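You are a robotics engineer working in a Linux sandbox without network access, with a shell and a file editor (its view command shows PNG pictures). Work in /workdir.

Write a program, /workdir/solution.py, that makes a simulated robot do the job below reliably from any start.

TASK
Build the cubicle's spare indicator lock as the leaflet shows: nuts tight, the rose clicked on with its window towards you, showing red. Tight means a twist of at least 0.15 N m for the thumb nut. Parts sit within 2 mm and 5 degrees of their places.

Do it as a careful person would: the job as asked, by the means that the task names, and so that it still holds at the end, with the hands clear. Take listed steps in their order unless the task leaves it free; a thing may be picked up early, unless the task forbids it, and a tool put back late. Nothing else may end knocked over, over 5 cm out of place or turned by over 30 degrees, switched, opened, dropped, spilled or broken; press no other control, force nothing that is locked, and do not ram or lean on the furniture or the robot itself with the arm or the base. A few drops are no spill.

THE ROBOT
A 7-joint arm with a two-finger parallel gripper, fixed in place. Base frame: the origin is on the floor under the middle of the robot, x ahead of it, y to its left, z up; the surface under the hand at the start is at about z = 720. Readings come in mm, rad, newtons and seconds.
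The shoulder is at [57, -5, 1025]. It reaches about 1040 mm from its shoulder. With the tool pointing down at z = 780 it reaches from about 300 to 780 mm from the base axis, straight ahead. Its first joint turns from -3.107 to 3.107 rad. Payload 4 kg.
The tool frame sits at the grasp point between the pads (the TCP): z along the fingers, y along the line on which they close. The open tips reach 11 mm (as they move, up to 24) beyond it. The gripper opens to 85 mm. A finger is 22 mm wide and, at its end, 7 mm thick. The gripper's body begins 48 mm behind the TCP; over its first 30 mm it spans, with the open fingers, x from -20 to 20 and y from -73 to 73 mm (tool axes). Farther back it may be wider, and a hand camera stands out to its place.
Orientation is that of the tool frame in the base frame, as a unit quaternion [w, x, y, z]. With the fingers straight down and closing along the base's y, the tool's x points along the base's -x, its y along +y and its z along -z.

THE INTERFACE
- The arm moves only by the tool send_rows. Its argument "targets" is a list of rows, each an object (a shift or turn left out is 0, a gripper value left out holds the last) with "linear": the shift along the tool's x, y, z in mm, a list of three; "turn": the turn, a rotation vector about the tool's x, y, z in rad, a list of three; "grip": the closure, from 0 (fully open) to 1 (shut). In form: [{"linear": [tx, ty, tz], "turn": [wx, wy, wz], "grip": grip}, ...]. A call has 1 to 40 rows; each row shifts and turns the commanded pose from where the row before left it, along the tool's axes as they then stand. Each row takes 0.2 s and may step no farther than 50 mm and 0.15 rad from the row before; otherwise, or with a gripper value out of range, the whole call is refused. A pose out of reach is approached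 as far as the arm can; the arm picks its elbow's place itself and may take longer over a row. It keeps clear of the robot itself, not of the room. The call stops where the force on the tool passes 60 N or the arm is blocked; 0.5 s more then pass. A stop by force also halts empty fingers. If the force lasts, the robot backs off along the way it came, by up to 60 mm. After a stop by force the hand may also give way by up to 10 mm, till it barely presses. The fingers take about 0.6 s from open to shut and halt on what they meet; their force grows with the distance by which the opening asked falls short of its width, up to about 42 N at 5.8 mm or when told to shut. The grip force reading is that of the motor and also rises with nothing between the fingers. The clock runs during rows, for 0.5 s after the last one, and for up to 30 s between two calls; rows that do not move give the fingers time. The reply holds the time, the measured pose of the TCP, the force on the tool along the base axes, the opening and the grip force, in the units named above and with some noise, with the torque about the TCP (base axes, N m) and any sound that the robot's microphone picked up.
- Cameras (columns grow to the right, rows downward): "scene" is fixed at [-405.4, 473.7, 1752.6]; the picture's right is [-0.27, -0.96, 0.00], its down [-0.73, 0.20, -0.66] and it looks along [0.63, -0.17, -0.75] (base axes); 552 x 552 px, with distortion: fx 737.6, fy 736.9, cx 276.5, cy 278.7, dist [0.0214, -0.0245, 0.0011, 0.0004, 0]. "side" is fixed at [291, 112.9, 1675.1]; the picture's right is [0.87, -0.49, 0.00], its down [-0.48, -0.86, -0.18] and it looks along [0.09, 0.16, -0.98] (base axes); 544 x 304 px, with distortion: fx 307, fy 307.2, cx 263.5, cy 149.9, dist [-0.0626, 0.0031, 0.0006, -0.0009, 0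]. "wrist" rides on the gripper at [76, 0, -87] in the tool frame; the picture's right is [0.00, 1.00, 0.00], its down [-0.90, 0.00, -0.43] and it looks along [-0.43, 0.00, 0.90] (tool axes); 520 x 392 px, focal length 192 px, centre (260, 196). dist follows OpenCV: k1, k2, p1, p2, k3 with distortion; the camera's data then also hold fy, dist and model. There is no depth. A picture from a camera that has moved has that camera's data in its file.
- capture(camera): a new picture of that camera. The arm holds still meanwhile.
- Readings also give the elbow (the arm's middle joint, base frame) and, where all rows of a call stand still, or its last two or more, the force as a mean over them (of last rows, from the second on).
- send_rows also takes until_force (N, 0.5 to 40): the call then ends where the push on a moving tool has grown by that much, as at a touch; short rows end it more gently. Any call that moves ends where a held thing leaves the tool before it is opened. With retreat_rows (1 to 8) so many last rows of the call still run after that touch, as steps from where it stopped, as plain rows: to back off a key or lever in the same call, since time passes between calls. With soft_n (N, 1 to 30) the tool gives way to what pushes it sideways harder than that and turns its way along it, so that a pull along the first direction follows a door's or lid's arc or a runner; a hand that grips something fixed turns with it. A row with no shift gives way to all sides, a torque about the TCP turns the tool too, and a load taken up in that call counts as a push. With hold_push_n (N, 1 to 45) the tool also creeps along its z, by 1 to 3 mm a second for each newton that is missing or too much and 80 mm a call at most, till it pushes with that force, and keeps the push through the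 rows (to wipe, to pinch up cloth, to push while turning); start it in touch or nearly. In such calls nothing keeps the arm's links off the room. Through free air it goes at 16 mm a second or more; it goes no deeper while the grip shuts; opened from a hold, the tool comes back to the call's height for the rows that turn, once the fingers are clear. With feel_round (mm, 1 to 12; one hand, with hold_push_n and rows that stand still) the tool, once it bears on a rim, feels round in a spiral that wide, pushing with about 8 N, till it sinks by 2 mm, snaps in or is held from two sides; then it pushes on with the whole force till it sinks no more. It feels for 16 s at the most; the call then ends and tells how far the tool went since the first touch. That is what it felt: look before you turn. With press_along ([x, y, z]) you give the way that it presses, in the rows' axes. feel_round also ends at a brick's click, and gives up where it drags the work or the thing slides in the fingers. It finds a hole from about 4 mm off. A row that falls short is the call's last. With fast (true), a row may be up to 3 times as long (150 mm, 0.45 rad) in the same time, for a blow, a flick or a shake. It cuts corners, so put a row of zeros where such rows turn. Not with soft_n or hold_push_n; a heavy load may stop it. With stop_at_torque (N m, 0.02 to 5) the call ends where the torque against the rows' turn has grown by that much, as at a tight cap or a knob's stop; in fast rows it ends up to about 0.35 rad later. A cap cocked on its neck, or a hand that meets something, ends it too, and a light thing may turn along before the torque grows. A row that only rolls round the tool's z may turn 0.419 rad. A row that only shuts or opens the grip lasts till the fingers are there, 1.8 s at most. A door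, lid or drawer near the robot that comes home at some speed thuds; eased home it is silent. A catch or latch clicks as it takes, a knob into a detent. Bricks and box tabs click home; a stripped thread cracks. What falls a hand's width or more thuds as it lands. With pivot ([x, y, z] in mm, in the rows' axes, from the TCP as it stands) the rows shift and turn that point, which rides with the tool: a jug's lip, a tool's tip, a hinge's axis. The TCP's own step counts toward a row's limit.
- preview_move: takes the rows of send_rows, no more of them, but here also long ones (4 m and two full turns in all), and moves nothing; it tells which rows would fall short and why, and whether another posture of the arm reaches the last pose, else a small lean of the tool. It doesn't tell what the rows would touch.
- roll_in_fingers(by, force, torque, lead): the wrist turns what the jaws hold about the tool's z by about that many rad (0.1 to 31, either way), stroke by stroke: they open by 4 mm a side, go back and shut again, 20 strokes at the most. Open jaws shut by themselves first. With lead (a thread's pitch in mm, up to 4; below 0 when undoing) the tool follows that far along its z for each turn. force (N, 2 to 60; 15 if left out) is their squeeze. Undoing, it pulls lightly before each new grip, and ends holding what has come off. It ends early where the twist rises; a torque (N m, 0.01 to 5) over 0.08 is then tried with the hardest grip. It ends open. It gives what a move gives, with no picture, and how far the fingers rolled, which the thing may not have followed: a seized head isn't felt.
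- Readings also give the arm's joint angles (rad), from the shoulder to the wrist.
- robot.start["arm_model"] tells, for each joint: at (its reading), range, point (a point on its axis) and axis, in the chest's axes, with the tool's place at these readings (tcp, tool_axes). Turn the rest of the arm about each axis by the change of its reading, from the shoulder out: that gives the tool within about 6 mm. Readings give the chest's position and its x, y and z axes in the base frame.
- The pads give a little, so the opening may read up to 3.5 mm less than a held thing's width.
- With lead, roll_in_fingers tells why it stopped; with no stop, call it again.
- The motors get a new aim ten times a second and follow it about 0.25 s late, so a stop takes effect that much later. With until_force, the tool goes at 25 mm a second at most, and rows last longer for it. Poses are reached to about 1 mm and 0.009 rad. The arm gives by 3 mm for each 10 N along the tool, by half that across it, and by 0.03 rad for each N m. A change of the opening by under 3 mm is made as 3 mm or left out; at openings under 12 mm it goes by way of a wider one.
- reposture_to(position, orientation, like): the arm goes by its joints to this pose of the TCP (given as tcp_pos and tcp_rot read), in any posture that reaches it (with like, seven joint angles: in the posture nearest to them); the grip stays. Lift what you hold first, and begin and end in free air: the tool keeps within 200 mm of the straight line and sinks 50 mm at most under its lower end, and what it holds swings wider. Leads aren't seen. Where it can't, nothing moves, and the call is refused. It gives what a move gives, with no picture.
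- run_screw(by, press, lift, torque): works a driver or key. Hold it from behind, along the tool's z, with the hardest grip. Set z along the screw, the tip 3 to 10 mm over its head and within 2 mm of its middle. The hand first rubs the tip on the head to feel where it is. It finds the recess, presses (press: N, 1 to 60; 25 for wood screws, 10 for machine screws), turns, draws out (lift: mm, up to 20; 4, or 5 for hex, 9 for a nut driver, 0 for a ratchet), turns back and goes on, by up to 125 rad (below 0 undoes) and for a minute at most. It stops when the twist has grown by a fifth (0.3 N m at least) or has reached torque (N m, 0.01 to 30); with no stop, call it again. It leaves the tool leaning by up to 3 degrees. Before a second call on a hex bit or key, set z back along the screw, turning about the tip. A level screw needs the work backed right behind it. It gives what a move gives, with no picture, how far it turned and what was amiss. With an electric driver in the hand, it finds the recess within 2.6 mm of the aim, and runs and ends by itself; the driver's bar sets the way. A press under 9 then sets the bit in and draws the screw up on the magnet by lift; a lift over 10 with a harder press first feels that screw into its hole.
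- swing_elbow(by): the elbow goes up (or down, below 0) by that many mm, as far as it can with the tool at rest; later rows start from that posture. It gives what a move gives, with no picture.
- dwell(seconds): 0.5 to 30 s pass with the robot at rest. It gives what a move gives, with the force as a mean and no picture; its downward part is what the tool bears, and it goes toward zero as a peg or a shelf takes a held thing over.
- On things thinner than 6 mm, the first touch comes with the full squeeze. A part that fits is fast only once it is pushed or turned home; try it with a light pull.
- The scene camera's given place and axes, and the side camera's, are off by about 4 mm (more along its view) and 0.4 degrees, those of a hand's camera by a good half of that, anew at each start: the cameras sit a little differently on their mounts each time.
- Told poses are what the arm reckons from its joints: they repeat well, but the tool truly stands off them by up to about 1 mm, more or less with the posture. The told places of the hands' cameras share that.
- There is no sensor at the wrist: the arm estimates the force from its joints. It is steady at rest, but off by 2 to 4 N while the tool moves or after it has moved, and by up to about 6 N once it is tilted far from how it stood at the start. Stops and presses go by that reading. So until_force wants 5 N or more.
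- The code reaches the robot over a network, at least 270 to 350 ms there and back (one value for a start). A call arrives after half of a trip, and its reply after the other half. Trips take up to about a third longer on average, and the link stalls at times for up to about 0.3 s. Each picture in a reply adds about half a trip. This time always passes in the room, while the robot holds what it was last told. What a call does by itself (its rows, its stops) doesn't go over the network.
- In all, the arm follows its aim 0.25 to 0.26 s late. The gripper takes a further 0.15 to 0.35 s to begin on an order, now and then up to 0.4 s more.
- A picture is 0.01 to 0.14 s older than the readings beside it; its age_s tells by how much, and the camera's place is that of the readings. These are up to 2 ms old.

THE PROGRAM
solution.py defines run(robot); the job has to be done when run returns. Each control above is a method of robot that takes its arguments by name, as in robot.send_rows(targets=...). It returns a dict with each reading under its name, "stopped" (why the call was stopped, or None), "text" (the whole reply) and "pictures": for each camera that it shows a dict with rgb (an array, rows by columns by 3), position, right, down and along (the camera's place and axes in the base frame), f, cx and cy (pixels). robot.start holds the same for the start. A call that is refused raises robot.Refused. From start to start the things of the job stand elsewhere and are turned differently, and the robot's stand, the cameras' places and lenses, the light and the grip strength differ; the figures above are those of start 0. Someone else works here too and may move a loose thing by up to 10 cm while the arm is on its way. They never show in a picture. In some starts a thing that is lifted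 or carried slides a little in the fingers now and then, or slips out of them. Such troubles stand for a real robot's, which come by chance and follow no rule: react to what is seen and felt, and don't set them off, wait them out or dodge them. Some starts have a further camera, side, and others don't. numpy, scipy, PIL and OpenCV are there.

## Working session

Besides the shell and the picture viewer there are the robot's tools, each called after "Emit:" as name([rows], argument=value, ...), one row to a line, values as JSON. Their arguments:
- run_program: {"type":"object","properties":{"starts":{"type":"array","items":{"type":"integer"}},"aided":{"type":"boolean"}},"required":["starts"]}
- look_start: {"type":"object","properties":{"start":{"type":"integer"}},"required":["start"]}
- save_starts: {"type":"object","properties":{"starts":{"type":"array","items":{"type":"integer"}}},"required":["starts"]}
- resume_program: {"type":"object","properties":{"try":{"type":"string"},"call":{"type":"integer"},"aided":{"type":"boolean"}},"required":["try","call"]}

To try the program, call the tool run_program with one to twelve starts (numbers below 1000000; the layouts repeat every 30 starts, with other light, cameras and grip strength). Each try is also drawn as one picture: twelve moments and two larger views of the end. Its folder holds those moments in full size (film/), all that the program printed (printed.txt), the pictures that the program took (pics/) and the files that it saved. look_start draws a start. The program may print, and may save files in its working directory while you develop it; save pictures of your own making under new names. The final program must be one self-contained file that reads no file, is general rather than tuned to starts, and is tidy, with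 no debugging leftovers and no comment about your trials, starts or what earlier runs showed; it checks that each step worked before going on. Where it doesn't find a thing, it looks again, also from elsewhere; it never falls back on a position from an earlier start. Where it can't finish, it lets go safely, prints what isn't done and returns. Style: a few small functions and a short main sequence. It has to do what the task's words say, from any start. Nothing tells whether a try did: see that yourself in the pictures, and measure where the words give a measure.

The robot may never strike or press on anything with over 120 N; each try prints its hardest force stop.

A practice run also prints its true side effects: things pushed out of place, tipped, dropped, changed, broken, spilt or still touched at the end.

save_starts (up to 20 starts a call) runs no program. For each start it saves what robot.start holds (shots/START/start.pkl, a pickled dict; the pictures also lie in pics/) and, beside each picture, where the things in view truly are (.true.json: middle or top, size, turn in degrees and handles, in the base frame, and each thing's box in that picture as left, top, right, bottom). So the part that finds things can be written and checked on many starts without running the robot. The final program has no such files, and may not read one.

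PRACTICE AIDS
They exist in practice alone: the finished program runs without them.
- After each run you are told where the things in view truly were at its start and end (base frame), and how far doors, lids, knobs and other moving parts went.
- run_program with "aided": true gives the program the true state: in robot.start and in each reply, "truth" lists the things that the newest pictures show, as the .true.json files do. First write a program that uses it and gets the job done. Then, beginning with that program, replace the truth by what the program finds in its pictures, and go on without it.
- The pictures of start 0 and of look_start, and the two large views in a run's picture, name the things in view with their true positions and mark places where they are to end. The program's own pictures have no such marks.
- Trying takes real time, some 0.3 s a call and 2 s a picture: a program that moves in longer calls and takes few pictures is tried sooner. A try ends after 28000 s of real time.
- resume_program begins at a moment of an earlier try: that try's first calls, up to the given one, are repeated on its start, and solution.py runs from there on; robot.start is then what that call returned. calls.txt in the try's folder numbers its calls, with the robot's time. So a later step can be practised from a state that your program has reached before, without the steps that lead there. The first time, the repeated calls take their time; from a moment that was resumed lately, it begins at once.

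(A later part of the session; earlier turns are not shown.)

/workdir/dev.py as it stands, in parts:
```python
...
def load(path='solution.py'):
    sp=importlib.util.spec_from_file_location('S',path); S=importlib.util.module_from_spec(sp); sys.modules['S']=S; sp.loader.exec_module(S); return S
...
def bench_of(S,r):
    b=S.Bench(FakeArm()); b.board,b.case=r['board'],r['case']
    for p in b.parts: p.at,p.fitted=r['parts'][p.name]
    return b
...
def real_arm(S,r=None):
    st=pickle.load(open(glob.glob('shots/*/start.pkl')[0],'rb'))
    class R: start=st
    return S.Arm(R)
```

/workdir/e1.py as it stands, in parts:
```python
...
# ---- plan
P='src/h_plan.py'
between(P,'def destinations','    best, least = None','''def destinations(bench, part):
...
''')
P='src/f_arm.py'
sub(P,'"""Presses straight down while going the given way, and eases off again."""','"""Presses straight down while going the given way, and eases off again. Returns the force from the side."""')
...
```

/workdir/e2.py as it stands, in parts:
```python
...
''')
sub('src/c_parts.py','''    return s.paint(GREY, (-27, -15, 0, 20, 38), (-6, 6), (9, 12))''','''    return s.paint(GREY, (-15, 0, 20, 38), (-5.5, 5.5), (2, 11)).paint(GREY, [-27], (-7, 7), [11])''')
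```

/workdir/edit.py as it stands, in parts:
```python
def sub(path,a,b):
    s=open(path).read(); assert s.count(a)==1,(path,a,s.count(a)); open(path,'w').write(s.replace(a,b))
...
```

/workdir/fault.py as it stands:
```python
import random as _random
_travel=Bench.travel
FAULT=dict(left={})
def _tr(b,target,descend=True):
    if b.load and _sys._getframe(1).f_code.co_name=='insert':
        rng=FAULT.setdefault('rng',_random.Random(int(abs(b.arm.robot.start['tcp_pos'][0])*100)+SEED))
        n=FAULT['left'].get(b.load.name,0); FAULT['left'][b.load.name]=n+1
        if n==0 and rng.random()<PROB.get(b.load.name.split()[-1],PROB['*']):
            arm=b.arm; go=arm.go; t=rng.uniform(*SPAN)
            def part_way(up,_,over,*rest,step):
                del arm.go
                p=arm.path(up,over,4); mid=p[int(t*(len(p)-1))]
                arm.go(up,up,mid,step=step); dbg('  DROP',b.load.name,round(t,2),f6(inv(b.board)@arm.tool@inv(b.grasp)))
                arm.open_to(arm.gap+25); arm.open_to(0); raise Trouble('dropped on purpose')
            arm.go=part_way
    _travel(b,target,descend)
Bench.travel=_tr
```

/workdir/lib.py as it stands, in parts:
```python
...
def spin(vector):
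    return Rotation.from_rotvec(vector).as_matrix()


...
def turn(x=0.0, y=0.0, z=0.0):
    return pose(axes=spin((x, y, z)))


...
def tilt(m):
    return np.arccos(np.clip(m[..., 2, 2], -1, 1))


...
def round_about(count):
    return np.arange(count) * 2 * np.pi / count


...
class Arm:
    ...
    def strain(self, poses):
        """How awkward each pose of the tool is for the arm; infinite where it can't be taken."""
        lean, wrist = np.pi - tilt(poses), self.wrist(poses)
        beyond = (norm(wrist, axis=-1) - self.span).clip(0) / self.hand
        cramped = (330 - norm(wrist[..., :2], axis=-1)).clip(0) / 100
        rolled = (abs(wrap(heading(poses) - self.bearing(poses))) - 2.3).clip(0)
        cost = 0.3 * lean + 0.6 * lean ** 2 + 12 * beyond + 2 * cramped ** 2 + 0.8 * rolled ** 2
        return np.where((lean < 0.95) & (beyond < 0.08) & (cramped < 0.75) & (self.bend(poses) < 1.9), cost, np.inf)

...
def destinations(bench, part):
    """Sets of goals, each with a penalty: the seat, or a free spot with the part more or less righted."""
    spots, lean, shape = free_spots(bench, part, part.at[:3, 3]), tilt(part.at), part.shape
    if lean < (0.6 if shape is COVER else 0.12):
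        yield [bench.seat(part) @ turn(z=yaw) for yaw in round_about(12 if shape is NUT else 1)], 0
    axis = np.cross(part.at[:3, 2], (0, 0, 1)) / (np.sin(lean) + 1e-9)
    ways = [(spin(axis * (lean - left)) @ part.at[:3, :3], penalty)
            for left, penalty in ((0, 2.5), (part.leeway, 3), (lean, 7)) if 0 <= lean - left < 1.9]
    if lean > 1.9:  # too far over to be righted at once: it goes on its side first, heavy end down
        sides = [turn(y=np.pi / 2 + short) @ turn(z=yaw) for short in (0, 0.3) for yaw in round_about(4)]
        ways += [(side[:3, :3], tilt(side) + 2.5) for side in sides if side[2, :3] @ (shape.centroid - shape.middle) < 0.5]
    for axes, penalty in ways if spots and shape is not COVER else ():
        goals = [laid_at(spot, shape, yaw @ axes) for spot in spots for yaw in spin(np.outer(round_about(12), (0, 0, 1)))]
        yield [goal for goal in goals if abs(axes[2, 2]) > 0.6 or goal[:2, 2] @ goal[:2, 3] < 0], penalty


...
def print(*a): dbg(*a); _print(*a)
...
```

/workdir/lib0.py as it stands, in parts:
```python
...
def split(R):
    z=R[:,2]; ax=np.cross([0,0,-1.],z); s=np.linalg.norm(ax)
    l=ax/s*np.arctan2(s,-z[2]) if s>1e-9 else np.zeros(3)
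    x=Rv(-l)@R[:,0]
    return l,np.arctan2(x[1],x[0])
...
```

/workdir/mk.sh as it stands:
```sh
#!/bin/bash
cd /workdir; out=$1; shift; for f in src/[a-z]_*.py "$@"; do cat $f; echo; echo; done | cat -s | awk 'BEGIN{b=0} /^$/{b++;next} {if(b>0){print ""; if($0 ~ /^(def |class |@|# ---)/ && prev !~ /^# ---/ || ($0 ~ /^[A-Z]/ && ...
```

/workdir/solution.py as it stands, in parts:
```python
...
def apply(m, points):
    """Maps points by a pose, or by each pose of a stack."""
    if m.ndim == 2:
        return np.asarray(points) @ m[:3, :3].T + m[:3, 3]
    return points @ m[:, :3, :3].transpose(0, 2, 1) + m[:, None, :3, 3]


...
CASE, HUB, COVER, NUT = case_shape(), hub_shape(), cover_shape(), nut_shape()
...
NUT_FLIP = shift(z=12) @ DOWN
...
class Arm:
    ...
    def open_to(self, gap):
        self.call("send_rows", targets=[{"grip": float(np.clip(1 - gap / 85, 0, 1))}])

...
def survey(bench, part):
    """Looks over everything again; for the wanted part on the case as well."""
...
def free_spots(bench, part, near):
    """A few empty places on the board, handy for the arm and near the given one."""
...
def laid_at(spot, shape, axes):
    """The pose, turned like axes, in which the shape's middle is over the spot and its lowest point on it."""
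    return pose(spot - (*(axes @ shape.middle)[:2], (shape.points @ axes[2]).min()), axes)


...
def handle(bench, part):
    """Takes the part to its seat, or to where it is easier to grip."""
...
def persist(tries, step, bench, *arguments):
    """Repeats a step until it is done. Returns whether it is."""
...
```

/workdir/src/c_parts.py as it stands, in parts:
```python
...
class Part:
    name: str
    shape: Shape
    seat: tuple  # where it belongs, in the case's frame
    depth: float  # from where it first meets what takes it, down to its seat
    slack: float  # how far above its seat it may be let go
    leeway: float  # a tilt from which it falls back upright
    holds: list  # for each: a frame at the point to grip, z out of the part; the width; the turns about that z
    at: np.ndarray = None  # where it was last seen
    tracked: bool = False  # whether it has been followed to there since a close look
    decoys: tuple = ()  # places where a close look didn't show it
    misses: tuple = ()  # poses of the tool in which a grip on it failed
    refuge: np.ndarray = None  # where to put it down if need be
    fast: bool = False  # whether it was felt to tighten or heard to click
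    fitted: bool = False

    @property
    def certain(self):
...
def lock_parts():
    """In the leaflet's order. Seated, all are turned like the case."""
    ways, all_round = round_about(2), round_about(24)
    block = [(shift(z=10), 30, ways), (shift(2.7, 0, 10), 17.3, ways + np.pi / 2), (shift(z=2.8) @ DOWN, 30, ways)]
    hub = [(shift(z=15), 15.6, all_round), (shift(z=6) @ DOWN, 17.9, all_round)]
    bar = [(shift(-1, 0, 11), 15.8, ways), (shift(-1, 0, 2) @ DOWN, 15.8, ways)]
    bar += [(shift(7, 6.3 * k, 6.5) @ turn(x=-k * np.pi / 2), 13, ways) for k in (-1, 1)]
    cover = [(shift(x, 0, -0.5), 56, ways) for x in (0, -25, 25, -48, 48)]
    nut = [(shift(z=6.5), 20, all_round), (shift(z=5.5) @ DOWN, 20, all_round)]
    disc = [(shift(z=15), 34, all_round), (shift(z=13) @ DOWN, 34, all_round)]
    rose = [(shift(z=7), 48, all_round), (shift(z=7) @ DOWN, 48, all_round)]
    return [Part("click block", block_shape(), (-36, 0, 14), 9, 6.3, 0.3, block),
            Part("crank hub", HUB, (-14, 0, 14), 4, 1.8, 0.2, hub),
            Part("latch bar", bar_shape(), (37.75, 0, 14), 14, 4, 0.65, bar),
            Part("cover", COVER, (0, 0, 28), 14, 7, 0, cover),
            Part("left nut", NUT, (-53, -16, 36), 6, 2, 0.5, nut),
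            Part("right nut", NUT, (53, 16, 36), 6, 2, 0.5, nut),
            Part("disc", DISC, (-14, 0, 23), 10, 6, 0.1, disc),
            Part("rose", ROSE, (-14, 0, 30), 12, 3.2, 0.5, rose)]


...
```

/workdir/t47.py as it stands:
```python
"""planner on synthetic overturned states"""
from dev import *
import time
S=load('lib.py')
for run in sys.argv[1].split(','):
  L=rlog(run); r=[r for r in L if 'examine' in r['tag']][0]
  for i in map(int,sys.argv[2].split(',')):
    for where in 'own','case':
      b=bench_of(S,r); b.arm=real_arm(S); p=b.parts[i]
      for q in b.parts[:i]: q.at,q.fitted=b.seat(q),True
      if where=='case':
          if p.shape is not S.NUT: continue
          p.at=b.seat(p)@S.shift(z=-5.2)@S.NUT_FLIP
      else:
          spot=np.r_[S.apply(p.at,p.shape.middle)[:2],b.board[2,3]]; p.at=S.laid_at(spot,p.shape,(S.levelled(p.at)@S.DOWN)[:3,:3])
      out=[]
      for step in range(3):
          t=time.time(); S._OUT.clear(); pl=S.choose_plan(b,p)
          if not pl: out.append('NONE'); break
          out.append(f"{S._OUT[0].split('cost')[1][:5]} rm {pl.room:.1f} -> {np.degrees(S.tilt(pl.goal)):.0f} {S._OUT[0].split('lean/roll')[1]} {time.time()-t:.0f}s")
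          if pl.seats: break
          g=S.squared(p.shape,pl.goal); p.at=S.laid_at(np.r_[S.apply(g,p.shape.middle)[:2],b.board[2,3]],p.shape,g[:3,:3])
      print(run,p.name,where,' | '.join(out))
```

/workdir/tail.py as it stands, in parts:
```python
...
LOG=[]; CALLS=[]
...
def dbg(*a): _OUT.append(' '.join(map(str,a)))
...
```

```bash
cd /workdir && python - <<'E'
from edit import *
sub('src/h_plan.py','''    if lean > 1.9:  # too far over to be righted at once: it goes on its side first, heavy end down
        sides = [turn(y=np.pi / 2 + short) @ turn(z=yaw) for short in (0, 0.3) for yaw in round_about(4)]
        ways += [(side[:3, :3], tilt(side) + 2.5) for side in sides if side[2, :3] @ (shape.centroid - shape.middle) < 0.5]
''','''    if lean > 2.1:  # too far over to be righted at once: it goes on its side first, heavy end down
        sides = spin((0, part.halfway, 0)) @ spin(np.outer(round_about(4), (0, 0, 1)))
        ways += [(axes, 4) for axes in sides if axes[2, :2] @ (shape.centroid - shape.middle)[:2] < 0.5]
''')
sub('src/h_plan.py','0 <= lean - left < 1.9]','0 <= lean - left < 2.1]')
sub('src/c_parts.py','''    at: np.ndarray = None  # where it was last seen
''','''    halfway: float = 1.87  # a tilt from which it doesn't fall back upside down
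    at: np.ndarray = None  # where it was last seen
''')
sub('src/c_parts.py','10, 6, 0.1, disc),','10, 6, 0.1, disc, 1.5),')
sub('src/c_parts.py','12, 3.2, 0.5, rose)]','12, 3.2, 0.5, rose, 1.15)]')
sub('src/f_arm.py','(lean < 0.95)','(lean < 1.15)')
sub('t47.py',"      b=bench_of(S,r); b.arm=real_arm(S); p=b.parts[i]\n","      b=bench_of(S,r); b.arm=real_arm(S); p=b.parts[i]\n      if p.at is None: continue\n")
E
./mk.sh lib.py tail.py; export OMP_NUM_THREADS=1 OPENBLAS_NUM_THREADS=1; (python t47.py 017_start38,017_start49 0,1,2,4,6,7 > o1.txt &  python t47.py 017_start41,017_start63 0,1,2,5,6,7 > o2.txt; wait); cat o1.txt o2.txt
```

```text
017_start38 click block own  6.82 rm 1.4 -> 107  [[23.0, 114.0], [50.0, 105.0]] 3s |  5.05 rm 1.9 -> 17  [[58.0, -78.0], [15.0, -76.0]] 2s |  0.49 rm 1.0 -> 0  [[0.0, -77.0], [0.0, -84.0]] 1s
017_start38 crank hub own  6.87 rm 3.3 -> 107  [[23.0, 135.0], [50.0, 105.0]] 18s |  4.78 rm 3.1 -> 11  [[58.0, -79.0], [21.0, -76.0]] 4s |  0.00 rm 5.0 -> 0  [[0.0, -77.0], [0.0, -82.0]] 1s
017_start38 latch bar own  5.85 rm 4.8 -> 107  [[8.0, -150.0], [65.0, -101.0]] 1s |  4.30 rm 28.4 -> 37  [[49.0, 84.0], [4.0, 73.0]] 1s |  0.16 rm 2.8 -> 0  [[3.0, 73.0], [0.0, 104.0]] 1s
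017_start38 left nut own  6.83 rm 1.3 -> 107  [[50.0, -38.0], [23.0, -60.0]] 56s |  4.57 rm 3.1 -> 29  [[58.0, -63.0], [3.0, -61.0]] 4s |  0.05 rm 3.5 -> 0  [[1.0, -62.0], [0.0, -86.0]] 1s
017_start38 left nut case  5.99 rm 2.8 -> 107  [[8.0, 93.0], [65.0, -98.0]] 16s |  4.57 rm 3.1 -> 29  [[58.0, 85.0], [3.0, 81.0]] 5s |  0.05 rm 3.5 -> 0  [[1.0, -98.0], [0.0, -86.0]] 1s
017_start38 disc own  7.77 rm 2.1 -> 180  [[0.0, -55.0], [0.0, -64.0]] 31s |  7.77 rm 2.1 -> 180  [[0.0, -64.0], [0.0, -64.0]] 27s |  7.77 rm 2.1 -> 180  [[0.0, -64.0], [0.0, -64.0]] 22s
017_start38 rose own  7.28 rm 3.1 -> 66  [[50.0, -114.0], [64.0, 99.0]] 2s |  4.34 rm 10.5 -> 29  [[48.0, -85.0], [12.0, -83.0]] 1s |  0.05 rm 4.4 -> 0  [[1.0, -83.0], [0.0, -82.0]] 1s
017_start49 click block own  6.52 rm 2.8 -> 107  [[15.0, 22.0], [58.0, 104.0]] 1s |  5.29 rm 1.0 -> 17  [[49.0, -80.0], [24.0, -77.0]] 5s |  0.49 rm 1.0 -> 0  [[0.0, -78.0], [0.0, -79.0]] 1s
017_start49 crank hub own  5.90 rm 3.0 -> 107  [[15.0, 63.0], [58.0, 97.0]] 2s |  4.45 rm 3.1 -> 0  [[58.0, -88.0], [32.0, -84.0]] 1s |  0.00 rm 5.0 -> 0  [[0.0, -86.0], [0.0, -77.0]] 1s
017_start49 latch bar own  5.74 rm 3.6 -> 107  [[15.0, 113.0], [58.0, 105.0]] 0s |  4.30 rm 28.4 -> 37  [[49.0, -79.0], [4.0, -77.0]] 0s |  0.16 rm 2.8 -> 0  [[3.0, -77.0], [0.0, 107.0]] 0s
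017_start49 left nut own  5.90 rm 3.0 -> 107  [[15.0, -109.0], [58.0, 108.0]] 4s |  4.57 rm 3.1 -> 29  [[58.0, -75.0], [3.0, -73.0]] 4s |  0.05 rm 3.4 -> 0  [[1.0, -59.0], [0.0, -126.0]] 1s
017_start49 left nut case  6.09 rm 2.9 -> 107  [[8.0, 113.0], [65.0, -93.0]] 27s |  4.57 rm 3.1 -> 29  [[58.0, 77.0], [3.0, 75.0]] 4s |  0.05 rm 3.5 -> 0  [[1.0, -105.0], [0.0, -81.0]] 1s
017_start49 disc own  7.32 rm 0.8 -> 86  [[50.0, -80.0], [44.0, -72.0]] 21s |  4.22 rm 5.0 -> 0  [[58.0, -76.0], [32.0, -73.0]] 0s |  0.00 rm 6.0 -> 0  [[0.0, -118.0], [0.0, -32.0]] 1s
017_start49 rose own  7.28 rm 3.1 -> 66  [[50.0, -122.0], [64.0, -98.0]] 2s |  4.34 rm 10.5 -> 29  [[48.0, 85.0], [12.0, 84.0]] 1s |  0.05 rm 4.0 -> 0  [[1.0, -6.0], [0.0, -77.0]] 1s
017_start41 click block own  6.77 rm 1.8 -> 107  [[32.0, -13.0], [41.0, 95.0]] 2s |  5.05 rm 1.9 -> 17  [[58.0, -88.0], [15.0, -85.0]] 4s |  0.49 rm 1.0 -> 0  [[0.0, -87.0], [0.0, -94.0]] 1s
017_start41 latch bar own  5.74 rm 3.6 -> 107  [[15.0, 106.0], [58.0, 92.0]] 1s |  4.30 rm 28.4 -> 37  [[49.0, -92.0], [4.0, -91.0]] 0s |  0.16 rm 2.8 -> 0  [[3.0, -91.0], [0.0, 93.0]] 1s
017_start41 right nut own  6.19 rm 1.7 -> 107  [[8.0, 50.0], [65.0, 102.0]] 25s |  4.57 rm 3.1 -> 29  [[58.0, -81.0], [3.0, -79.0]] 3s |  0.05 rm 3.3 -> 0  [[1.0, 25.0], [0.0, -131.0]] 1s
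017_start41 right nut case  6.09 rm 2.9 -> 107  [[8.0, -10.0], [65.0, -110.0]] 29s |  4.57 rm 3.1 -> 29  [[58.0, 86.0], [3.0, 84.0]] 6s |  0.05 rm 3.4 -> 0  [[1.0, 100.0], [0.0, -131.0]] 1s
017_start41 disc own  7.33 rm 0.8 -> 86  [[50.0, 22.0], [44.0, -85.0]] 22s |  4.22 rm 5.0 -> 0  [[58.0, -88.0], [32.0, -85.0]] 0s |  0.00 rm 6.0 -> 0  [[0.0, 94.0], [0.0, -92.0]] 1s
017_start41 rose own  7.50 rm 3.3 -> 66  [[65.0, -12.0], [49.0, -84.0]] 4s |  4.34 rm 10.5 -> 29  [[48.0, -87.0], [12.0, -86.0]] 1s |  0.05 rm 4.0 -> 0  [[1.0, -131.0], [0.0, -47.0]] 1s
017_start63 click block own  6.52 rm 2.8 -> 107  [[15.0, -128.0], [58.0, 100.0]] 1s |  5.05 rm 1.9 -> 17  [[58.0, -84.0], [15.0, -81.0]] 3s |  0.49 rm 1.0 -> 0  [[0.0, -83.0], [0.0, -85.0]] 1s
017_start63 crank hub own  5.90 rm 3.0 -> 107  [[15.0, 34.0], [58.0, 100.0]] 2s |  4.45 rm 3.1 -> 0  [[58.0, -84.0], [32.0, -81.0]] 1s |  0.00 rm 5.0 -> 0  [[0.0, -83.0], [0.0, -83.0]] 1s
017_start63 latch bar own  5.74 rm 3.6 -> 107  [[15.0, -113.0], [58.0, 102.0]] 1s |  4.30 rm 28.4 -> 37  [[49.0, -82.0], [4.0, -80.0]] 1s |  0.16 rm 2.8 -> 0  [[3.0, -80.0], [0.0, 101.0]] 1s
017_start63 right nut own  5.94 rm 2.7 -> 107  [[23.0, -9.0], [50.0, 97.0]] 8s |  4.57 rm 3.1 -> 29  [[58.0, -86.0], [3.0, -84.0]] 3s |  0.05 rm 3.4 -> 0  [[1.0, -69.0], [0.0, -123.0]] 1s
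017_start63 right nut case  5.99 rm 2.8 -> 107  [[8.0, -77.0], [65.0, 97.0]] 14s |  4.57 rm 3.1 -> 29  [[58.0, -86.0], [3.0, -81.0]] 4s |  0.05 rm 3.5 -> 0  [[1.0, -82.0], [0.0, -78.0]] 1s
017_start63 disc own  7.33 rm 0.8 -> 86  [[50.0, -71.0], [44.0, -74.0]] 14s |  4.22 rm 5.0 -> 0  [[58.0, -77.0], [32.0, -74.0]] 0s |  0.00 rm 6.0 -> 0  [[0.0, 105.0], [0.0, -83.0]] 1s
017_start63 rose own  7.54 rm 4.3 -> 180  [[0.0, -130.0], [0.0, -125.0]] 5s |  7.41 rm 3.1 -> 66  [[50.0, -155.0], [64.0, 100.0]] 4s |  4.34 rm 10.5 -> 29  [[48.0, -83.0], [12.0, -81.0]] 1s
```

```bash
cd /workdir && python - <<'E'
from edit import *
sub('src/h_plan.py','(part.leeway, 3), (lean, 7))','(part.leeway, 3), (lean, 10))')
sub('src/c_parts.py','10, 6, 0.1, disc, 1.5),','10, 6, 0.1, disc, 1.65),')
sub('src/f_arm.py','cost = 0.3 * lean + 0.6 * lean ** 2 + 12 * beyond','cost = 0.3 * lean + 0.6 * lean ** 2 + 5 * (lean - 0.9).clip(0) + 12 * beyond')
E
./mk.sh lib.py tail.py; export OMP_NUM_THREADS=1 OPENBLAS_NUM_THREADS=1; (python t47.py 017_start38 0,1,2,4,6,7 > o1.txt &  python t47.py 017_start63 0,1,2,5,6,7 > o2.txt; wait); cat o1.txt o2.txt; grep -h "plan left nut\|plan right nut" runs/017_start38/dbg.txt runs/017_start63/dbg.txt runs/01[13]_start33/dbg.txt runs/011_start8/dbg.txt
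```

```text
017_start38 click block own  6.82 rm 1.4 -> 107  [[23.0, 114.0], [50.0, 105.0]] 1s |  5.29 rm 1.0 -> 17  [[49.0, 102.0], [24.0, 104.0]] 2s |  0.49 rm 1.0 -> 0  [[0.0, -77.0], [0.0, -84.0]] 1s
017_start38 crank hub own  6.87 rm 3.3 -> 107  [[23.0, 135.0], [50.0, 105.0]] 7s |  4.79 rm 1.7 -> 0  [[49.0, 101.0], [41.0, 104.0]] 2s |  0.00 rm 5.0 -> 0  [[0.0, -77.0], [0.0, -82.0]] 1s
017_start38 latch bar own  5.87 rm 4.2 -> 107  [[23.0, -149.0], [50.0, 114.0]] 1s |  4.30 rm 28.4 -> 37  [[49.0, -70.0], [4.0, -77.0]] 0s |  0.16 rm 2.8 -> 0  [[3.0, -77.0], [0.0, 104.0]] 1s
017_start38 left nut own  6.83 rm 1.3 -> 107  [[50.0, -38.0], [23.0, -60.0]] 49s |  4.59 rm 4.0 -> 29  [[49.0, -63.0], [12.0, -61.0]] 2s |  0.05 rm 3.5 -> 0  [[1.0, -62.0], [0.0, -86.0]] 1s
017_start38 left nut case  6.55 rm 0.8 -> 107  [[23.0, 107.0], [51.0, -86.0]] 49s |  4.59 rm 2.8 -> 29  [[49.0, 85.0], [12.0, 81.0]] 2s |  0.05 rm 3.5 -> 0  [[1.0, -98.0], [0.0, -86.0]] 1s
017_start38 disc own  7.01 rm 0.8 -> 95  [[41.0, 49.0], [44.0, 105.0]] 13s |  4.29 rm 4.1 -> 0  [[49.0, 101.0], [41.0, 104.0]] 0s |  0.00 rm 6.0 -> 0  [[0.0, -122.0], [0.0, -37.0]] 1s
017_start38 rose own  8.38 rm 3.1 -> 66  [[50.0, -114.0], [64.0, 99.0]] 2s |  4.34 rm 10.5 -> 29  [[48.0, -85.0], [12.0, -83.0]] 1s |  0.05 rm 4.4 -> 0  [[1.0, -83.0], [0.0, -82.0]] 1s
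017_start63 click block own  6.82 rm 1.4 -> 107  [[23.0, -128.0], [50.0, 100.0]] 1s |  5.29 rm 1.0 -> 17  [[49.0, -84.0], [24.0, -81.0]] 2s |  0.49 rm 1.0 -> 0  [[0.0, -83.0], [0.0, -85.0]] 1s
017_start63 crank hub own  5.91 rm 3.3 -> 107  [[23.0, 33.0], [50.0, 100.0]] 2s |  4.81 rm 3.2 -> 11  [[49.0, -84.0], [30.0, -81.0]] 2s |  0.00 rm 5.0 -> 0  [[0.0, -83.0], [0.0, -83.0]] 1s
017_start63 latch bar own  5.79 rm 4.2 -> 107  [[23.0, -112.0], [50.0, 102.0]] 1s |  4.30 rm 28.4 -> 37  [[49.0, -82.0], [4.0, -80.0]] 0s |  0.16 rm 2.8 -> 0  [[3.0, -80.0], [0.0, 101.0]] 1s
017_start63 right nut own  5.94 rm 2.7 -> 107  [[23.0, -9.0], [50.0, 97.0]] 2s |  4.59 rm 2.8 -> 29  [[49.0, -86.0], [12.0, -84.0]] 2s |  0.05 rm 3.4 -> 0  [[1.0, -69.0], [0.0, -123.0]] 1s
017_start63 right nut case  6.55 rm 0.8 -> 107  [[23.0, -61.0], [51.0, 108.0]] 46s |  4.59 rm 4.0 -> 29  [[49.0, -86.0], [12.0, -81.0]] 4s |  0.05 rm 3.5 -> 0  [[1.0, -82.0], [0.0, -78.0]] 2s
017_start63 disc own  7.01 rm 0.8 -> 95  [[41.0, 110.0], [44.0, 106.0]] 11s |  4.29 rm 4.1 -> 0  [[49.0, -77.0], [41.0, -74.0]] 1s |  0.00 rm 6.0 -> 0  [[0.0, 105.0], [0.0, -83.0]] 1s
017_start63 rose own  8.78 rm 2.6 -> 66  [[65.0, 20.0], [49.0, -80.0]] 5s |  4.34 rm 10.5 -> 29  [[48.0, -83.0], [12.0, -81.0]] 1s |  0.05 rm 4.4 -> 0  [[1.0, -82.0], [0.0, -83.0]] 1s
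  plan left nut cost 0.04 seats True room 3.5 w 20 grasp [ 0.   0.  27.5] lean 0 tool lean/roll [[0.0, 40.0], [0.0, -131.0]]
  plan right nut cost 5.49 seats False room 3.6 w 20 grasp [-13.6 -13.6  18. ] lean 80 tool lean/roll [[9.0, -165.0], [51.0, -107.0]]
  plan right nut cost 0.04 seats True room 3.5 w 20 grasp [ 0.   0.  27.5] lean 0 tool lean/roll [[0.0, -124.0], [0.0, -75.0]]
  plan left nut cost 0.07 seats True room 3.9 w 20 grasp [ 0.  0. 29.] lean 0 tool lean/roll [[0.0, 1.0], [0.0, -102.0]]
  plan right nut cost 5.21 seats False room 3.3 w 20 grasp [14.9 14.9 16.3] lean 80 tool lean/roll [[12.0, -8.0], [52.0, 73.0]]
  plan right nut cost 0.07 seats True room 4.2 w 20 grasp [ 0.  0. 29.] lean 0 tool lean/roll [[0.0, 118.0], [0.0, -123.0]]
  plan left nut cost 0.04 seats True room 3.3 w 20 grasp [ 0.   0.  27.5] lean 0 tool lean/roll [[0.0, -71.0], [0.0, -131.0]]
  plan right nut cost 5.11 seats False room 2.9 w 20 grasp [ -9.8 -16.9  17.8] lean 65 tool lean/roll [[25.0, -8.0], [36.0, 20.0]]
  plan right nut cost 5.09 seats False room 3.3 w 20 grasp [  5.  -18.8  17.8] lean 65 tool lean/roll [[24.0, -8.0], [36.0, 19.0]]
  plan right nut cost 0.04 seats True room 3.4 w 20 grasp [ 0.   0.  27.5] lean 0 tool lean/roll [[0.0, 126.0], [0.0, -122.0]]grep: runs/011_start8/dbg.txt: No such file or directory
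```

```bash
cd /workdir && python - <<'E'
import pickle,glob
for r in '017_start32 017_start38 017_start41 017_start49 017_start50 017_start54 017_start56 017_start60 017_start63 017_start82 022_start37'.split():
    c=pickle.load(open(f'runs/{r}/calls.pkl','rb'))
    print(r,len(c),c[-1][4]['time'], open(f'runs/{r}/printed.txt').read()[-60:].split('\n')[-2:])
for f in sorted(glob.glob('shots/*/start.pkl')):
    s=pickle.load(open(f,'rb')); print(f.split('/')[1],s['tcp_pos'],end='; ')
E
grep -h "DROP cover" -A14 runs/021_start*/dbg.txt | grep -v "^  case\|settle\|resync\|    at \|eased\|^==\|twins" | cut -c1-130 | head -90
```

```text
017_start32 253 1097.0 ['real 1410 cpu 135 pics 90', '']
017_start38 277 1120.8 ['real 1460 cpu 135 pics 95', '']
017_start41 370 1522.6 ['real 2047 cpu 571 pics 135', '']
017_start49 301 1286.4 ['real 1653 cpu 216 pics 108', '']
017_start50 274 1157.6 ['real 1477 cpu 181 pics 94', '']
017_start54 281 1189.8 ['real 1613 cpu 194 pics 95', '']
017_start56 397 1719.2 ['real 2226 cpu 668 pics 154', '']
017_start60 356 1631.0 ['real 1927 cpu 278 pics 133', '']
017_start63 303 1298.0 ['real 1632 cpu 254 pics 98', '']
017_start82 267 1146.3 ['real 1369 cpu 116 pics 100', '']
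022_start37 321 1384.5 ['real 2848 cpu 1759 pics 146', '']
0 [476.2, 68.9, 1041.3]; 1 [283.2, 422.6, 1030.3]; 10 [375.4, 264.9, 1022.5]; 11 [192.4, 435.3, 1033.9]; 12 [378.2, 249.3, 981.4]; 13 [486.5, -215.9, 1000.1]; 14 [102.5, 449.3, 1034.2]; 15 [454.8, 8.7, 1027.0]; 16 [204.9, 412.1, 995.3]; 17 [543.4, 7.9, 981.6]; 18 [354.7, 292.6, 1074.8]; 19 [451.3, 88.0, 1028.7]; 2 [484.2, -96.4, 1078.3]; 20 [118.1, 444.2, 1060.1]; 21 [-1.4, 459.6, 1013.6]; 22 [474.1, 18.9, 1011.6]; 23 [490.3, 234.7, 989.3]; 24 [439.6, 135.4, 1034.0]; 25 [457.4, -49.8, 1078.4]; 26 [300.4, 364.0, 992.3]; 27 [541.6, -45.3, 1009.4]; 28 [512.7, -182.9, 996.7]; 29 [519.5, 61.6, 991.3]; 3 [412.8, 325.8, 1000.4]; 32 [459.0, -26.6, 1061.5]; 4 [360.7, 286.0, 1031.9]; 45 [480.6, 98.1, 1020.7]; 5 [410.5, 269.3, 1071.6]; 55 [349.3, 368.1, 979.8]; 6 [543.1, -12.3, 1004.1]; 62 [428.7, 122.3, 1032.6]; 7 [267.1, 374.1, 1000.0]; 75 [394.3, 260.5, 980.5]; 8 [539.8, -138.2, 968.5]; 9 [483.7, 247.4, 1038.6]; 92 [148.4, 435.2, 1007.7];   DROP cover 0.48 [0.0, -15.4, 48.4, -0.0, -0.2, 0.0]
Trouble: dropped on purpose.
  find cover 1 0.39 [-0.1, -15.1, 3.4, 0.9, -0.8, 0.2]
  examine cover 0.55 [0.0, -15.5, 6.4, 12.2, 0.0, 0.0]
    pressed 10 {} [-3.9, -2.3, 9.9] None []
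    pressed 10 {} [2.3, -4.0, 10.1] None []
    pressed 10 {} [7.1, -8.2, 11.0] None []
--
  DROP cover 0.51 [-0.1, -12.3, 48.4, -0.3, -0.0, 0.4]
Trouble: dropped on purpose.
  find cover 1 0.4 [-0.5, -11.6, 2.6, 0.4, 0.0, 1.4]
  examine cover 0.68 [-0.6, -12.6, 9.8, -2.4, 178.4, 21.7]
    pressed 10 {} [-3.2, -2.6, 9.7] None []
    pressed 10 {} [2.0, -6.3, 9.6] None []
    pressed 10 {} [4.2, -5.5, 10.4] None []
--
  DROP cover 0.45 [0.7, -19.9, 47.3, -0.0, -0.2, -0.2]
Trouble: dropped on purpose.
  find cover 1 0.37 [0.6, -19.4, 3.7, 1.0, -0.0, 0.1]
  examine cover 0.65 [0.5, -20.3, 9.5, -168.5, -0.0, -0.1]
    pressed 10 {} [-3.5, -2.6, 10.4] None []
    pressed 10 {} [2.0, -3.8, 12.0] None []
    pressed 10 {} [8.5, -6.0, 9.4] None []
--
  DROP cover 0.75 [0.4, 14.4, 50.3, -0.0, -0.0, -0.3]
Trouble: dropped on purpose.
  find cover 1 0.19 [-0.4, 20.0, 6.7, -0.1, 0.0, 1.2]
  find cover 2 0.38 [-0.5, 12.2, 20.8, 1.7, -165.3, -70.4]
  sits cover [0.2, 0.1, -3.0, 1.7, 0.5, 0.3] 0.27 0.26
  examine cover 0.16 [0.4, 45.9, 16.4, -1.1, 1.0, 0.4]
Trouble: the cover is not where it was.
--
  DROP cover 0.97 [0.3, 41.6, 52.7, -0.0, 0.1, -0.0]
Trouble: dropped on purpose.
  find cover 1 0.11 [-84.6, -166.4, -10.4, 0.2, 0.2, -0.0]
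  find cover 2 0.13 [-86.1, -175.0, 8.8, -10.5, 169.3, 1.4]
  on case 0.55 [0.1, 0.0, 24.9, 0.1, 177.2, 31.3]
  sits cover [0.4, 0.6, -5.4, 7.9, -0.2, 0.0] 0.25 0.25
  examine cover 0.49 [0.3, 47.6, 22.8, 0.1, -178.4, -22.3]
    pressed 10 {} [-2.2, -1.0, 9.4] None []
    pressed 10 {} [-0.4, -1.6, 6.1] None []
--
  DROP cover 0.25 [-0.6, -47.0, 44.8, 0.3, 0.0, 0.1]
Trouble: dropped on purpose.
  find cover 1 0.3 [-0.8, -47.7, 7.2, -1.2, -0.2, 0.4]
  find cover 2 0.41 [-1.1, -47.1, 7.5, -15.1, -0.3, 0.4]
  examine cover 0.44 [-0.7, -47.1, 7.6, -14.9, -0.1, 0.3]
    pressed 10 {} [-2.7, -1.4, 10.6] None []
    pressed 10 {} [3.7, -6.6, 11.3] None []
    pressed 10 {} [4.4, -6.0, 9.9] None []
--
  DROP cover 0.42 [0.7, -23.5, 47.7, -0.1, -0.0, -0.1]
Trouble: dropped on purpose.
  find cover 1 0.43 [0.1, -24.6, 2.8, -0.3, 0.6, -0.1]
  examine cover 0.52 [0.1, -23.9, 4.3, -8.6, 0.1, -0.0]
    pressed 10 {} [-0.2, -1.5, 9.8] None []
    pressed 10 {} [2.8, -1.8, 7.5] None []
    pressed 10 {} [6.1, -3.9, 9.6] None []
--
  DROP cover 0.1 [-0.9, -63.2, 43.8, -0.1, -0.1, 0.4]
Trouble: dropped on purpose.
  find cover 1 0.74 [-0.6, -63.2, 7.8, -0.7, -0.2, 0.5]
  examine cover 0.64 [-0.9, -63.3, 7.8, -0.2, -0.2, 0.5]
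    pressed 10 {} [-3.4, -1.7, 10.8] None []
    pressed 10 {} [9.9, -16.9, 11.8] None []
    pressed 10 {} [4.5, -8.8, 9.1] None []
--
  DROP cover 0.22 [-0.4, -51.5, 45.5, -0.0, 0.0, 0.3]
Trouble: dropped on purpose.
  find cover 1 0.6 [-0.5, -50.9, 8.7, 0.1, 0.4, 0.4]
  examine cover 0.61 [-0.4, -50.9, 8.2, 0.3, 0.1, 0.3]
    pressed 10 {} [-2.1, -2.3, 9.8] None []
    pressed 10 {} [3.8, -6.8, 11.9] None []
    pressed 10 {} [5.7, -7.4, 10.3] None []
```

```bash
cd /workdir && cat > exp6.py <<'E'
_dest=destinations
def overturn(bench,part):
    spots,lean,shape=free_spots(bench,part,part.at[:3,3]),tilt(part.at),part.shape
    first={'disc':1.5,'rose':1.85}.get(part.name,1.3); last=np.pi-{'click block':0.35,'latch bar':0.5}.get(part.name,0.1)
    if lean<1.2:
        yaws={'click block':[0],'latch bar':[np.pi/2,-np.pi/2]}.get(part.name,round_about(4))
        ways=[(turn(y=-first)@turn(z=y))[:3,:3] for y in yaws]
    else:
        axis=np.cross(part.at[:3,2],(0,0,1))/np.sin(lean); ways=[spin(axis*(lean-last))@part.at[:3,:3]]
    for axes in ways if spots else ():
        goals=[laid_at(spot,shape,yaw@axes) for spot in spots for yaw in spin(np.outer(round_about(12),(0,0,1)))]
        yield [g for g in goals if lean>=1.2 or g[:2,2]@g[:2,3]>0],4
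def _true(part):
    w=part.name.split()[-1]; ts=[t for r in LOG[-3:] for t in r['truth'] or [] if w in t['name']]
    if not ts: return
    c=apply(part.at,part.shape.middle); t=min(ts,key=lambda t:norm(c-t['centre'])); dbg('  TRUE',part.name,t['tilt'],'seen',round(np.degrees(tilt(part.at))),(c-t['centre']).round(1))
_ex=examine
def examine(b,p):
    v=_ex(b,p); _true(p); return v
def down(bench,part):
    global destinations
    if part.at is None: survey(bench,part)
    bench.arm.open_to(85); examine(bench,part)
    if tilt(part.at)>2.8: return True
    destinations=overturn
    try: handle(bench,part)
    finally: destinations=_dest
_fit=fit_part; DONE=set()
JOBS={410:['left nut'],483:['right nut'],486:['click block','disc'],102:['latch bar','rose'],354:['click block','rose'],541:['latch bar','disc']}
def fit_part(bench,part):
    if part.name not in DONE and part.name in JOBS[int(bench.arm.robot.start['tcp_pos'][0])]:
        DONE.add(part.name)
        if part.shape is NUT:
            if part.at is None: survey(bench,part)
            bench.arm.open_to(85); examine(bench,part); part.at=part.at@NUT_FLIP; dbg('#### pretend flipped')
        else:
            dbg('#### flipped',part.name,persist(4,down,bench,part)); part.at=None
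    return _fit(bench,part)
SEED=2; PROB={'*':0,'cover':1.0}; SPAN=(0.0,1.0)
E
./mk.sh solution.py tail.py fault.py exp6.py; python -c "import ast;ast.parse(open('solution.py').read())"
```

```text
(no output)
```

Emit:
run_program(starts=[5,9,13,14,18,27], aided=true)

```text
start 5: the program ran to its end; ended at 1116 s after 352 calls; force stops 0; side effects: none; picture: runs/023_start5/film.png
truly, at the start (base frame, mm): click block middle [465.0, 221.0, 735.0], turned 138.0 degrees; crank hub middle [284.0, 486.0, 738.0], turned 110.0 degrees; sliding latch bar middle [358.0, 475.0, 736.0], turned -54.0 degrees; cover plate middle [403.0, 283.0, 739.0], turned -45.0 degrees; red and blue indicator disc middle [508.0, 182.0, 738.0], turned -13.0 degrees; thumb nut middle [583.0, 178.0, 735.0], turned -89.0 degrees; thumb nut middle [545.0, 100.0, 735.0], turned 93.0 degrees; window rose middle [602.0, 255.0, 736.0], turned 39.0 degrees; green work board middle [456.0, 336.0, 730.0], turned -45.0 degrees; lock case middle [491.0, 371.0, 750.0], turned -45.0 degrees; lock leaflet middle [539.0, 595.0, 853.0], turned -45.0 degrees
truly, at the end (base frame, mm): click block middle [468.0, 395.0, 749.0], turned -45.0 degrees; crank hub middle [486.0, 377.0, 752.0], turned -44.0 degrees; sliding latch bar middle [518.0, 345.0, 750.0], turned -45.0 degrees; cover plate middle [465.0, 345.0, 752.0], turned -44.0 degrees; red and blue indicator disc middle [508.0, 182.0, 738.0], turned -13.0 degrees; thumb nut middle [583.0, 178.0, 735.0], turned -89.0 degrees; thumb nut middle [545.0, 100.0, 735.0], turned 93.0 degrees; window rose middle [602.0, 255.0, 736.0], turned 39.0 degrees; lock case middle [491.0, 371.0, 750.0], turned -45.0 degrees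; green work board middle [456.0, 336.0, 730.0], turned -45.0 degrees; lock leaflet middle [539.0, 595.0, 853.0], turned -45.0 degrees
Trouble: dropped on purpose.
Trouble: the cover is not to be seen.
Trouble: the cover is not to be seen.
Trouble: the cover is not to be seen.
Trouble: there is no way to grip the cover.
Trouble: there is no way to grip the cover.
Trouble: there is no way to grip the cover.
Trouble: there is no way to grip the cover.
Trouble: there is no way to grip the cover.
Trouble: there is no way to grip the cover.
Trouble: there is no way to grip the cover.
Trouble: there is no way to grip the cover.
Trouble: there is no way to grip the cover.
Trouble: there is no way to grip the cover.
Trouble: there is no way to grip the cover.
Trouble: there is no way to grip the cover.
Not fitted: cover, left nut, right nut, disc, rose.
real 2077 cpu 1083 pics 124

start 9: the program ran to its end; ended at 2034 s after 609 calls; force stops 0; side effects: none; picture: runs/023_start9/film.png
truly, at the start (base frame, mm): click block middle [314.0, 359.0, 735.0], turned -108.0 degrees; crank hub middle [357.0, 254.0, 738.0], turned -113.0 degrees; sliding latch bar middle [421.0, 361.0, 736.0], turned -77.0 degrees; cover plate middle [509.0, 177.0, 739.0], turned -45.0 degrees; red and blue indicator disc middle [715.0, 171.0, 738.0], turned 133.0 degrees; thumb nut middle [433.0, 256.0, 735.0], turned 2.0 degrees; thumb nut middle [641.0, 149.0, 735.0], turned 166.0 degrees; window rose middle [713.0, 36.0, 736.0], turned -31.0 degrees; lock case middle [597.0, 265.0, 750.0], turned -45.0 degrees; green work board middle [562.0, 230.0, 730.0], turned -45.0 degrees; lock leaflet middle [740.0, 395.0, 853.0], turned -45.0 degrees
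truly, at the end (base frame, mm): click block middle [573.0, 288.0, 749.0], turned -45.0 degrees; crank hub middle [591.0, 270.0, 752.0], turned -45.0 degrees; sliding latch bar middle [624.0, 238.0, 750.0], turned -45.0 degrees; cover plate middle [597.0, 265.0, 759.0], turned -45.0 degrees; red and blue indicator disc middle [587.0, 275.0, 761.0], turned -45.0 degrees; thumb nut middle [646.0, 239.0, 765.0], turned 174.0 degrees; thumb nut middle [548.0, 291.0, 765.0], turned 162.0 degrees; window rose middle [587.0, 274.0, 766.0], turned -45.0 degrees; lock case middle [597.0, 265.0, 750.0], turned -45.0 degrees; green work board middle [562.0, 230.0, 730.0], turned -45.0 degrees; lock leaflet middle [740.0, 395.0, 853.0], turned -45.0 degrees
Trouble: dropped on purpose.
Trouble: the disc is not where it was.
The lock is assembled.
real 2392 cpu 430 pics 149

start 13: the program ran to its end; ended at 1200 s after 433 calls; force stops 0; side effects: none; picture: runs/023_start13/film.png
truly, at the start (base frame, mm): click block middle [356.0, 189.0, 735.0], turned -7.0 degrees; crank hub middle [329.0, 362.0, 738.0], turned -61.0 degrees; sliding latch bar middle [419.0, 320.0, 736.0], turned 168.0 degrees; cover plate middle [474.0, 142.0, 739.0], turned -45.0 degrees; red and blue indicator disc middle [671.0, 156.0, 738.0], turned -178.0 degrees; thumb nut middle [641.0, -45.0, 735.0], turned -116.0 degrees; thumb nut middle [510.0, 45.0, 735.0], turned 3.0 degrees; window rose middle [730.0, 108.0, 736.0], turned 109.0 degrees
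truly, at the end (base frame, mm): click block middle [539.0, 253.0, 749.0], turned -45.0 degrees; crank hub middle [557.0, 236.0, 752.0], turned -45.0 degrees; sliding latch bar middle [589.0, 203.0, 750.0], turned -46.0 degrees; cover plate middle [535.0, 204.0, 752.0], turned -44.0 degrees; red and blue indicator disc middle [671.0, 156.0, 738.0], turned -178.0 degrees; thumb nut middle [641.0, -45.0, 735.0], turned -116.0 degrees; thumb nut middle [510.0, 45.0, 735.0], turned 3.0 degrees; window rose middle [730.0, 108.0, 736.0], turned 109.0 degrees; lock case middle [562.0, 230.0, 750.0], turned -45.0 degrees; green work board middle [527.0, 195.0, 730.0], turned -45.0 degrees; lock leaflet middle [693.0, 361.0, 853.0], turned -45.0 degrees
Trouble: dropped on purpose.
Trouble: there is no way to grip the cover.
Trouble: there is no way to grip the cover.
Trouble: there is no way to grip the cover.
Trouble: there is no way to grip the cover.
Trouble: there is no way to grip the cover.
Trouble: there is no way to grip the cover.
Trouble: there is no way to grip the cover.
Trouble: there is no way to grip the cover.
Trouble: there is no way to grip the cover.
Trouble: there is no way to grip the cover.
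Trouble: there is no way to grip the cover.
Trouble: there is no way to grip the cover.
Trouble: there is no way to grip the cover.
Trouble: there is no way to grip the cover.
Trouble: there is no way to grip the cover.
Not fitted: cover, left nut, right nut, disc, rose.
real 1510 cpu 487 pics 130

start 14: the program ran to its end; ended at 2880 s after 893 calls; force stops 0; side effects: none; picture: runs/023_start14/film.png
truly, at the start (base frame, mm): click block middle [372.0, 499.0, 735.0], turned -47.0 degrees; crank hub middle [447.0, 532.0, 738.0], turned -35.0 degrees; sliding latch bar middle [417.0, 454.0, 736.0], turned 159.0 degrees; cover plate middle [474.0, 283.0, 739.0], turned -45.0 degrees; red and blue indicator disc middle [597.0, 77.0, 738.0], turned 22.0 degrees; thumb nut middle [687.0, 279.0, 735.0], turned 4.0 degrees; thumb nut middle [580.0, 134.0, 735.0], turned 118.0 degrees; window rose middle [689.0, 190.0, 736.0], turned -94.0 degrees
truly, at the end (base frame, mm): click block middle [539.0, 396.0, 749.0], turned -45.0 degrees; crank hub middle [557.0, 378.0, 752.0], turned -45.0 degrees; sliding latch bar middle [589.0, 345.0, 750.0], turned -45.0 degrees; cover plate middle [563.0, 372.0, 759.0], turned -45.0 degrees; red and blue indicator disc middle [552.0, 382.0, 761.0], turned -45.0 degrees; thumb nut middle [611.0, 346.0, 765.0], turned 57.0 degrees; thumb nut middle [513.0, 398.0, 765.0], turned -131.0 degrees; window rose middle [595.0, 121.0, 736.0], turned -144.0 degrees; lock case middle [562.0, 372.0, 750.0], turned -45.0 degrees; green work board middle [526.0, 337.0, 730.0], turned -45.0 degrees; lock leaflet middle [684.0, 514.0, 853.0], turned -45.0 degrees
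Trouble: there is no way to grip the latch bar.
Trouble: there is no way to grip the latch bar.
Trouble: there is no way to grip the latch bar.
Trouble: there is no way to grip the latch bar.
Trouble: dropped on purpose.
Trouble: the cover is not where it was.
Trouble: the move ended early: stopped in row 13: the held thing left the tool; the commanded pose is now the measured one.
Trouble: the rose is not where it was.
Trouble: the rose is not where it was.
Trouble: the rose is not to be seen.
Trouble: the rose is not to be seen.
Trouble: the rose is not where it was.
Trouble: there is no way to grip the rose.
Trouble: there is no way to grip the rose.
Trouble: there is no way to grip the rose.
Trouble: there is no way to grip the rose.
Trouble: there is no way to grip the rose.
Trouble: there is no way to grip the rose.
Trouble: there is no way to grip the rose.
Trouble: there is no way to grip the rose.
Trouble: there is no way to grip the rose.
Trouble: there is no way to grip the rose.
Trouble: there is no way to grip the rose.
Not fitted: rose.
real 6956 cpu 4533 pics 270

start 18: the program ran to its end; ended at 2138 s after 774 calls; force stops 0; side effects: none; picture: runs/023_start18/film.png
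truly, at the start (base frame, mm): click block middle [213.0, 543.0, 735.0], turned 143.0 degrees; crank hub middle [401.0, 609.0, 738.0], turned 132.0 degrees; sliding latch bar middle [351.0, 584.0, 736.0], turned -18.0 degrees; cover plate middle [403.0, 354.0, 739.0], turned -45.0 degrees; red and blue indicator disc middle [619.0, 299.0, 738.0], turned 17.0 degrees; thumb nut middle [595.0, 250.0, 735.0], turned -118.0 degrees; thumb nut middle [638.0, 378.0, 735.0], turned 140.0 degrees; window rose middle [527.0, 211.0, 736.0], turned 67.0 degrees; green work board middle [456.0, 407.0, 730.0], turned -45.0 degrees; lock case middle [491.0, 442.0, 750.0], turned -45.0 degrees
truly, at the end (base frame, mm): click block middle [468.0, 466.0, 749.0], turned -44.0 degrees; crank hub middle [486.0, 449.0, 752.0], turned -43.0 degrees; sliding latch bar middle [518.0, 417.0, 750.0], turned -45.0 degrees; cover plate middle [492.0, 443.0, 759.0], turned -45.0 degrees; red and blue indicator disc middle [482.0, 453.0, 761.0], turned -45.0 degrees; thumb nut middle [540.0, 416.0, 765.0], turned -145.0 degrees; thumb nut middle [443.0, 469.0, 765.0], turned -88.0 degrees; window rose middle [482.0, 453.0, 766.0], turned -45.0 degrees; lock case middle [492.0, 443.0, 750.0], turned -45.0 degrees; green work board middle [456.0, 407.0, 730.0], turned -45.0 degrees; lock leaflet middle [628.0, 574.0, 853.0], turned -46.0 degrees
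Trouble: the move ended early: stopped in row 7: the held thing left the tool; the commanded pose is now the measured one.
Trouble: dropped on purpose.
Trouble: the move ended early: stopped in row 25: the held thing left the tool; the commanded pose is now the measured one.
Trouble: the rose is not where it was.
Trouble: the rose is not where it was.
Trouble: the rose has slid in the fingers.
The lock is assembled.
real 2336 cpu 413 pics 209

start 27: the program ran to its end; ended at 1867 s after 627 calls; force stops 0; side effects: none; picture: runs/023_start27/film.png
truly, at the start (base frame, mm): click block middle [306.0, 485.0, 735.0], turned 171.0 degrees; crank hub middle [395.0, 547.0, 738.0], turned -136.0 degrees; sliding latch bar middle [428.0, 474.0, 736.0], turned 157.0 degrees; cover plate middle [474.0, 283.0, 739.0], turned -45.0 degrees; red and blue indicator disc middle [636.0, 275.0, 738.0], turned -50.0 degrees; thumb nut middle [619.0, 55.0, 735.0], turned -112.0 degrees; thumb nut middle [659.0, 112.0, 735.0], turned -21.0 degrees; window rose middle [718.0, 246.0, 736.0], turned 101.0 degrees
truly, at the end (base frame, mm): click block middle [539.0, 395.0, 749.0], turned -45.0 degrees; crank hub middle [557.0, 377.0, 752.0], turned -46.0 degrees; sliding latch bar middle [589.0, 345.0, 750.0], turned -45.0 degrees; cover plate middle [563.0, 372.0, 759.0], turned -45.0 degrees; red and blue indicator disc middle [553.0, 382.0, 761.0], turned -46.0 degrees; thumb nut middle [514.0, 398.0, 765.0], turned -74.0 degrees; thumb nut middle [611.0, 346.0, 765.0], turned -60.0 degrees; window rose middle [553.0, 382.0, 766.0], turned -45.0 degrees; lock case middle [563.0, 372.0, 750.0], turned -45.0 degrees; green work board middle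 [527.0, 336.0, 730.0], turned -45.0 degrees; lock leaflet middle [683.0, 517.0, 853.0], turned -46.0 degrees
Trouble: there is no way to grip the latch bar.
Trouble: there is no way to grip the latch bar.
Trouble: there is no way to grip the latch bar.
Trouble: there is no way to grip the latch bar.
Trouble: dropped on purpose.
Trouble: the rose has slid in the fingers.
The lock is assembled.
real 2071 cpu 390 pics 165
```

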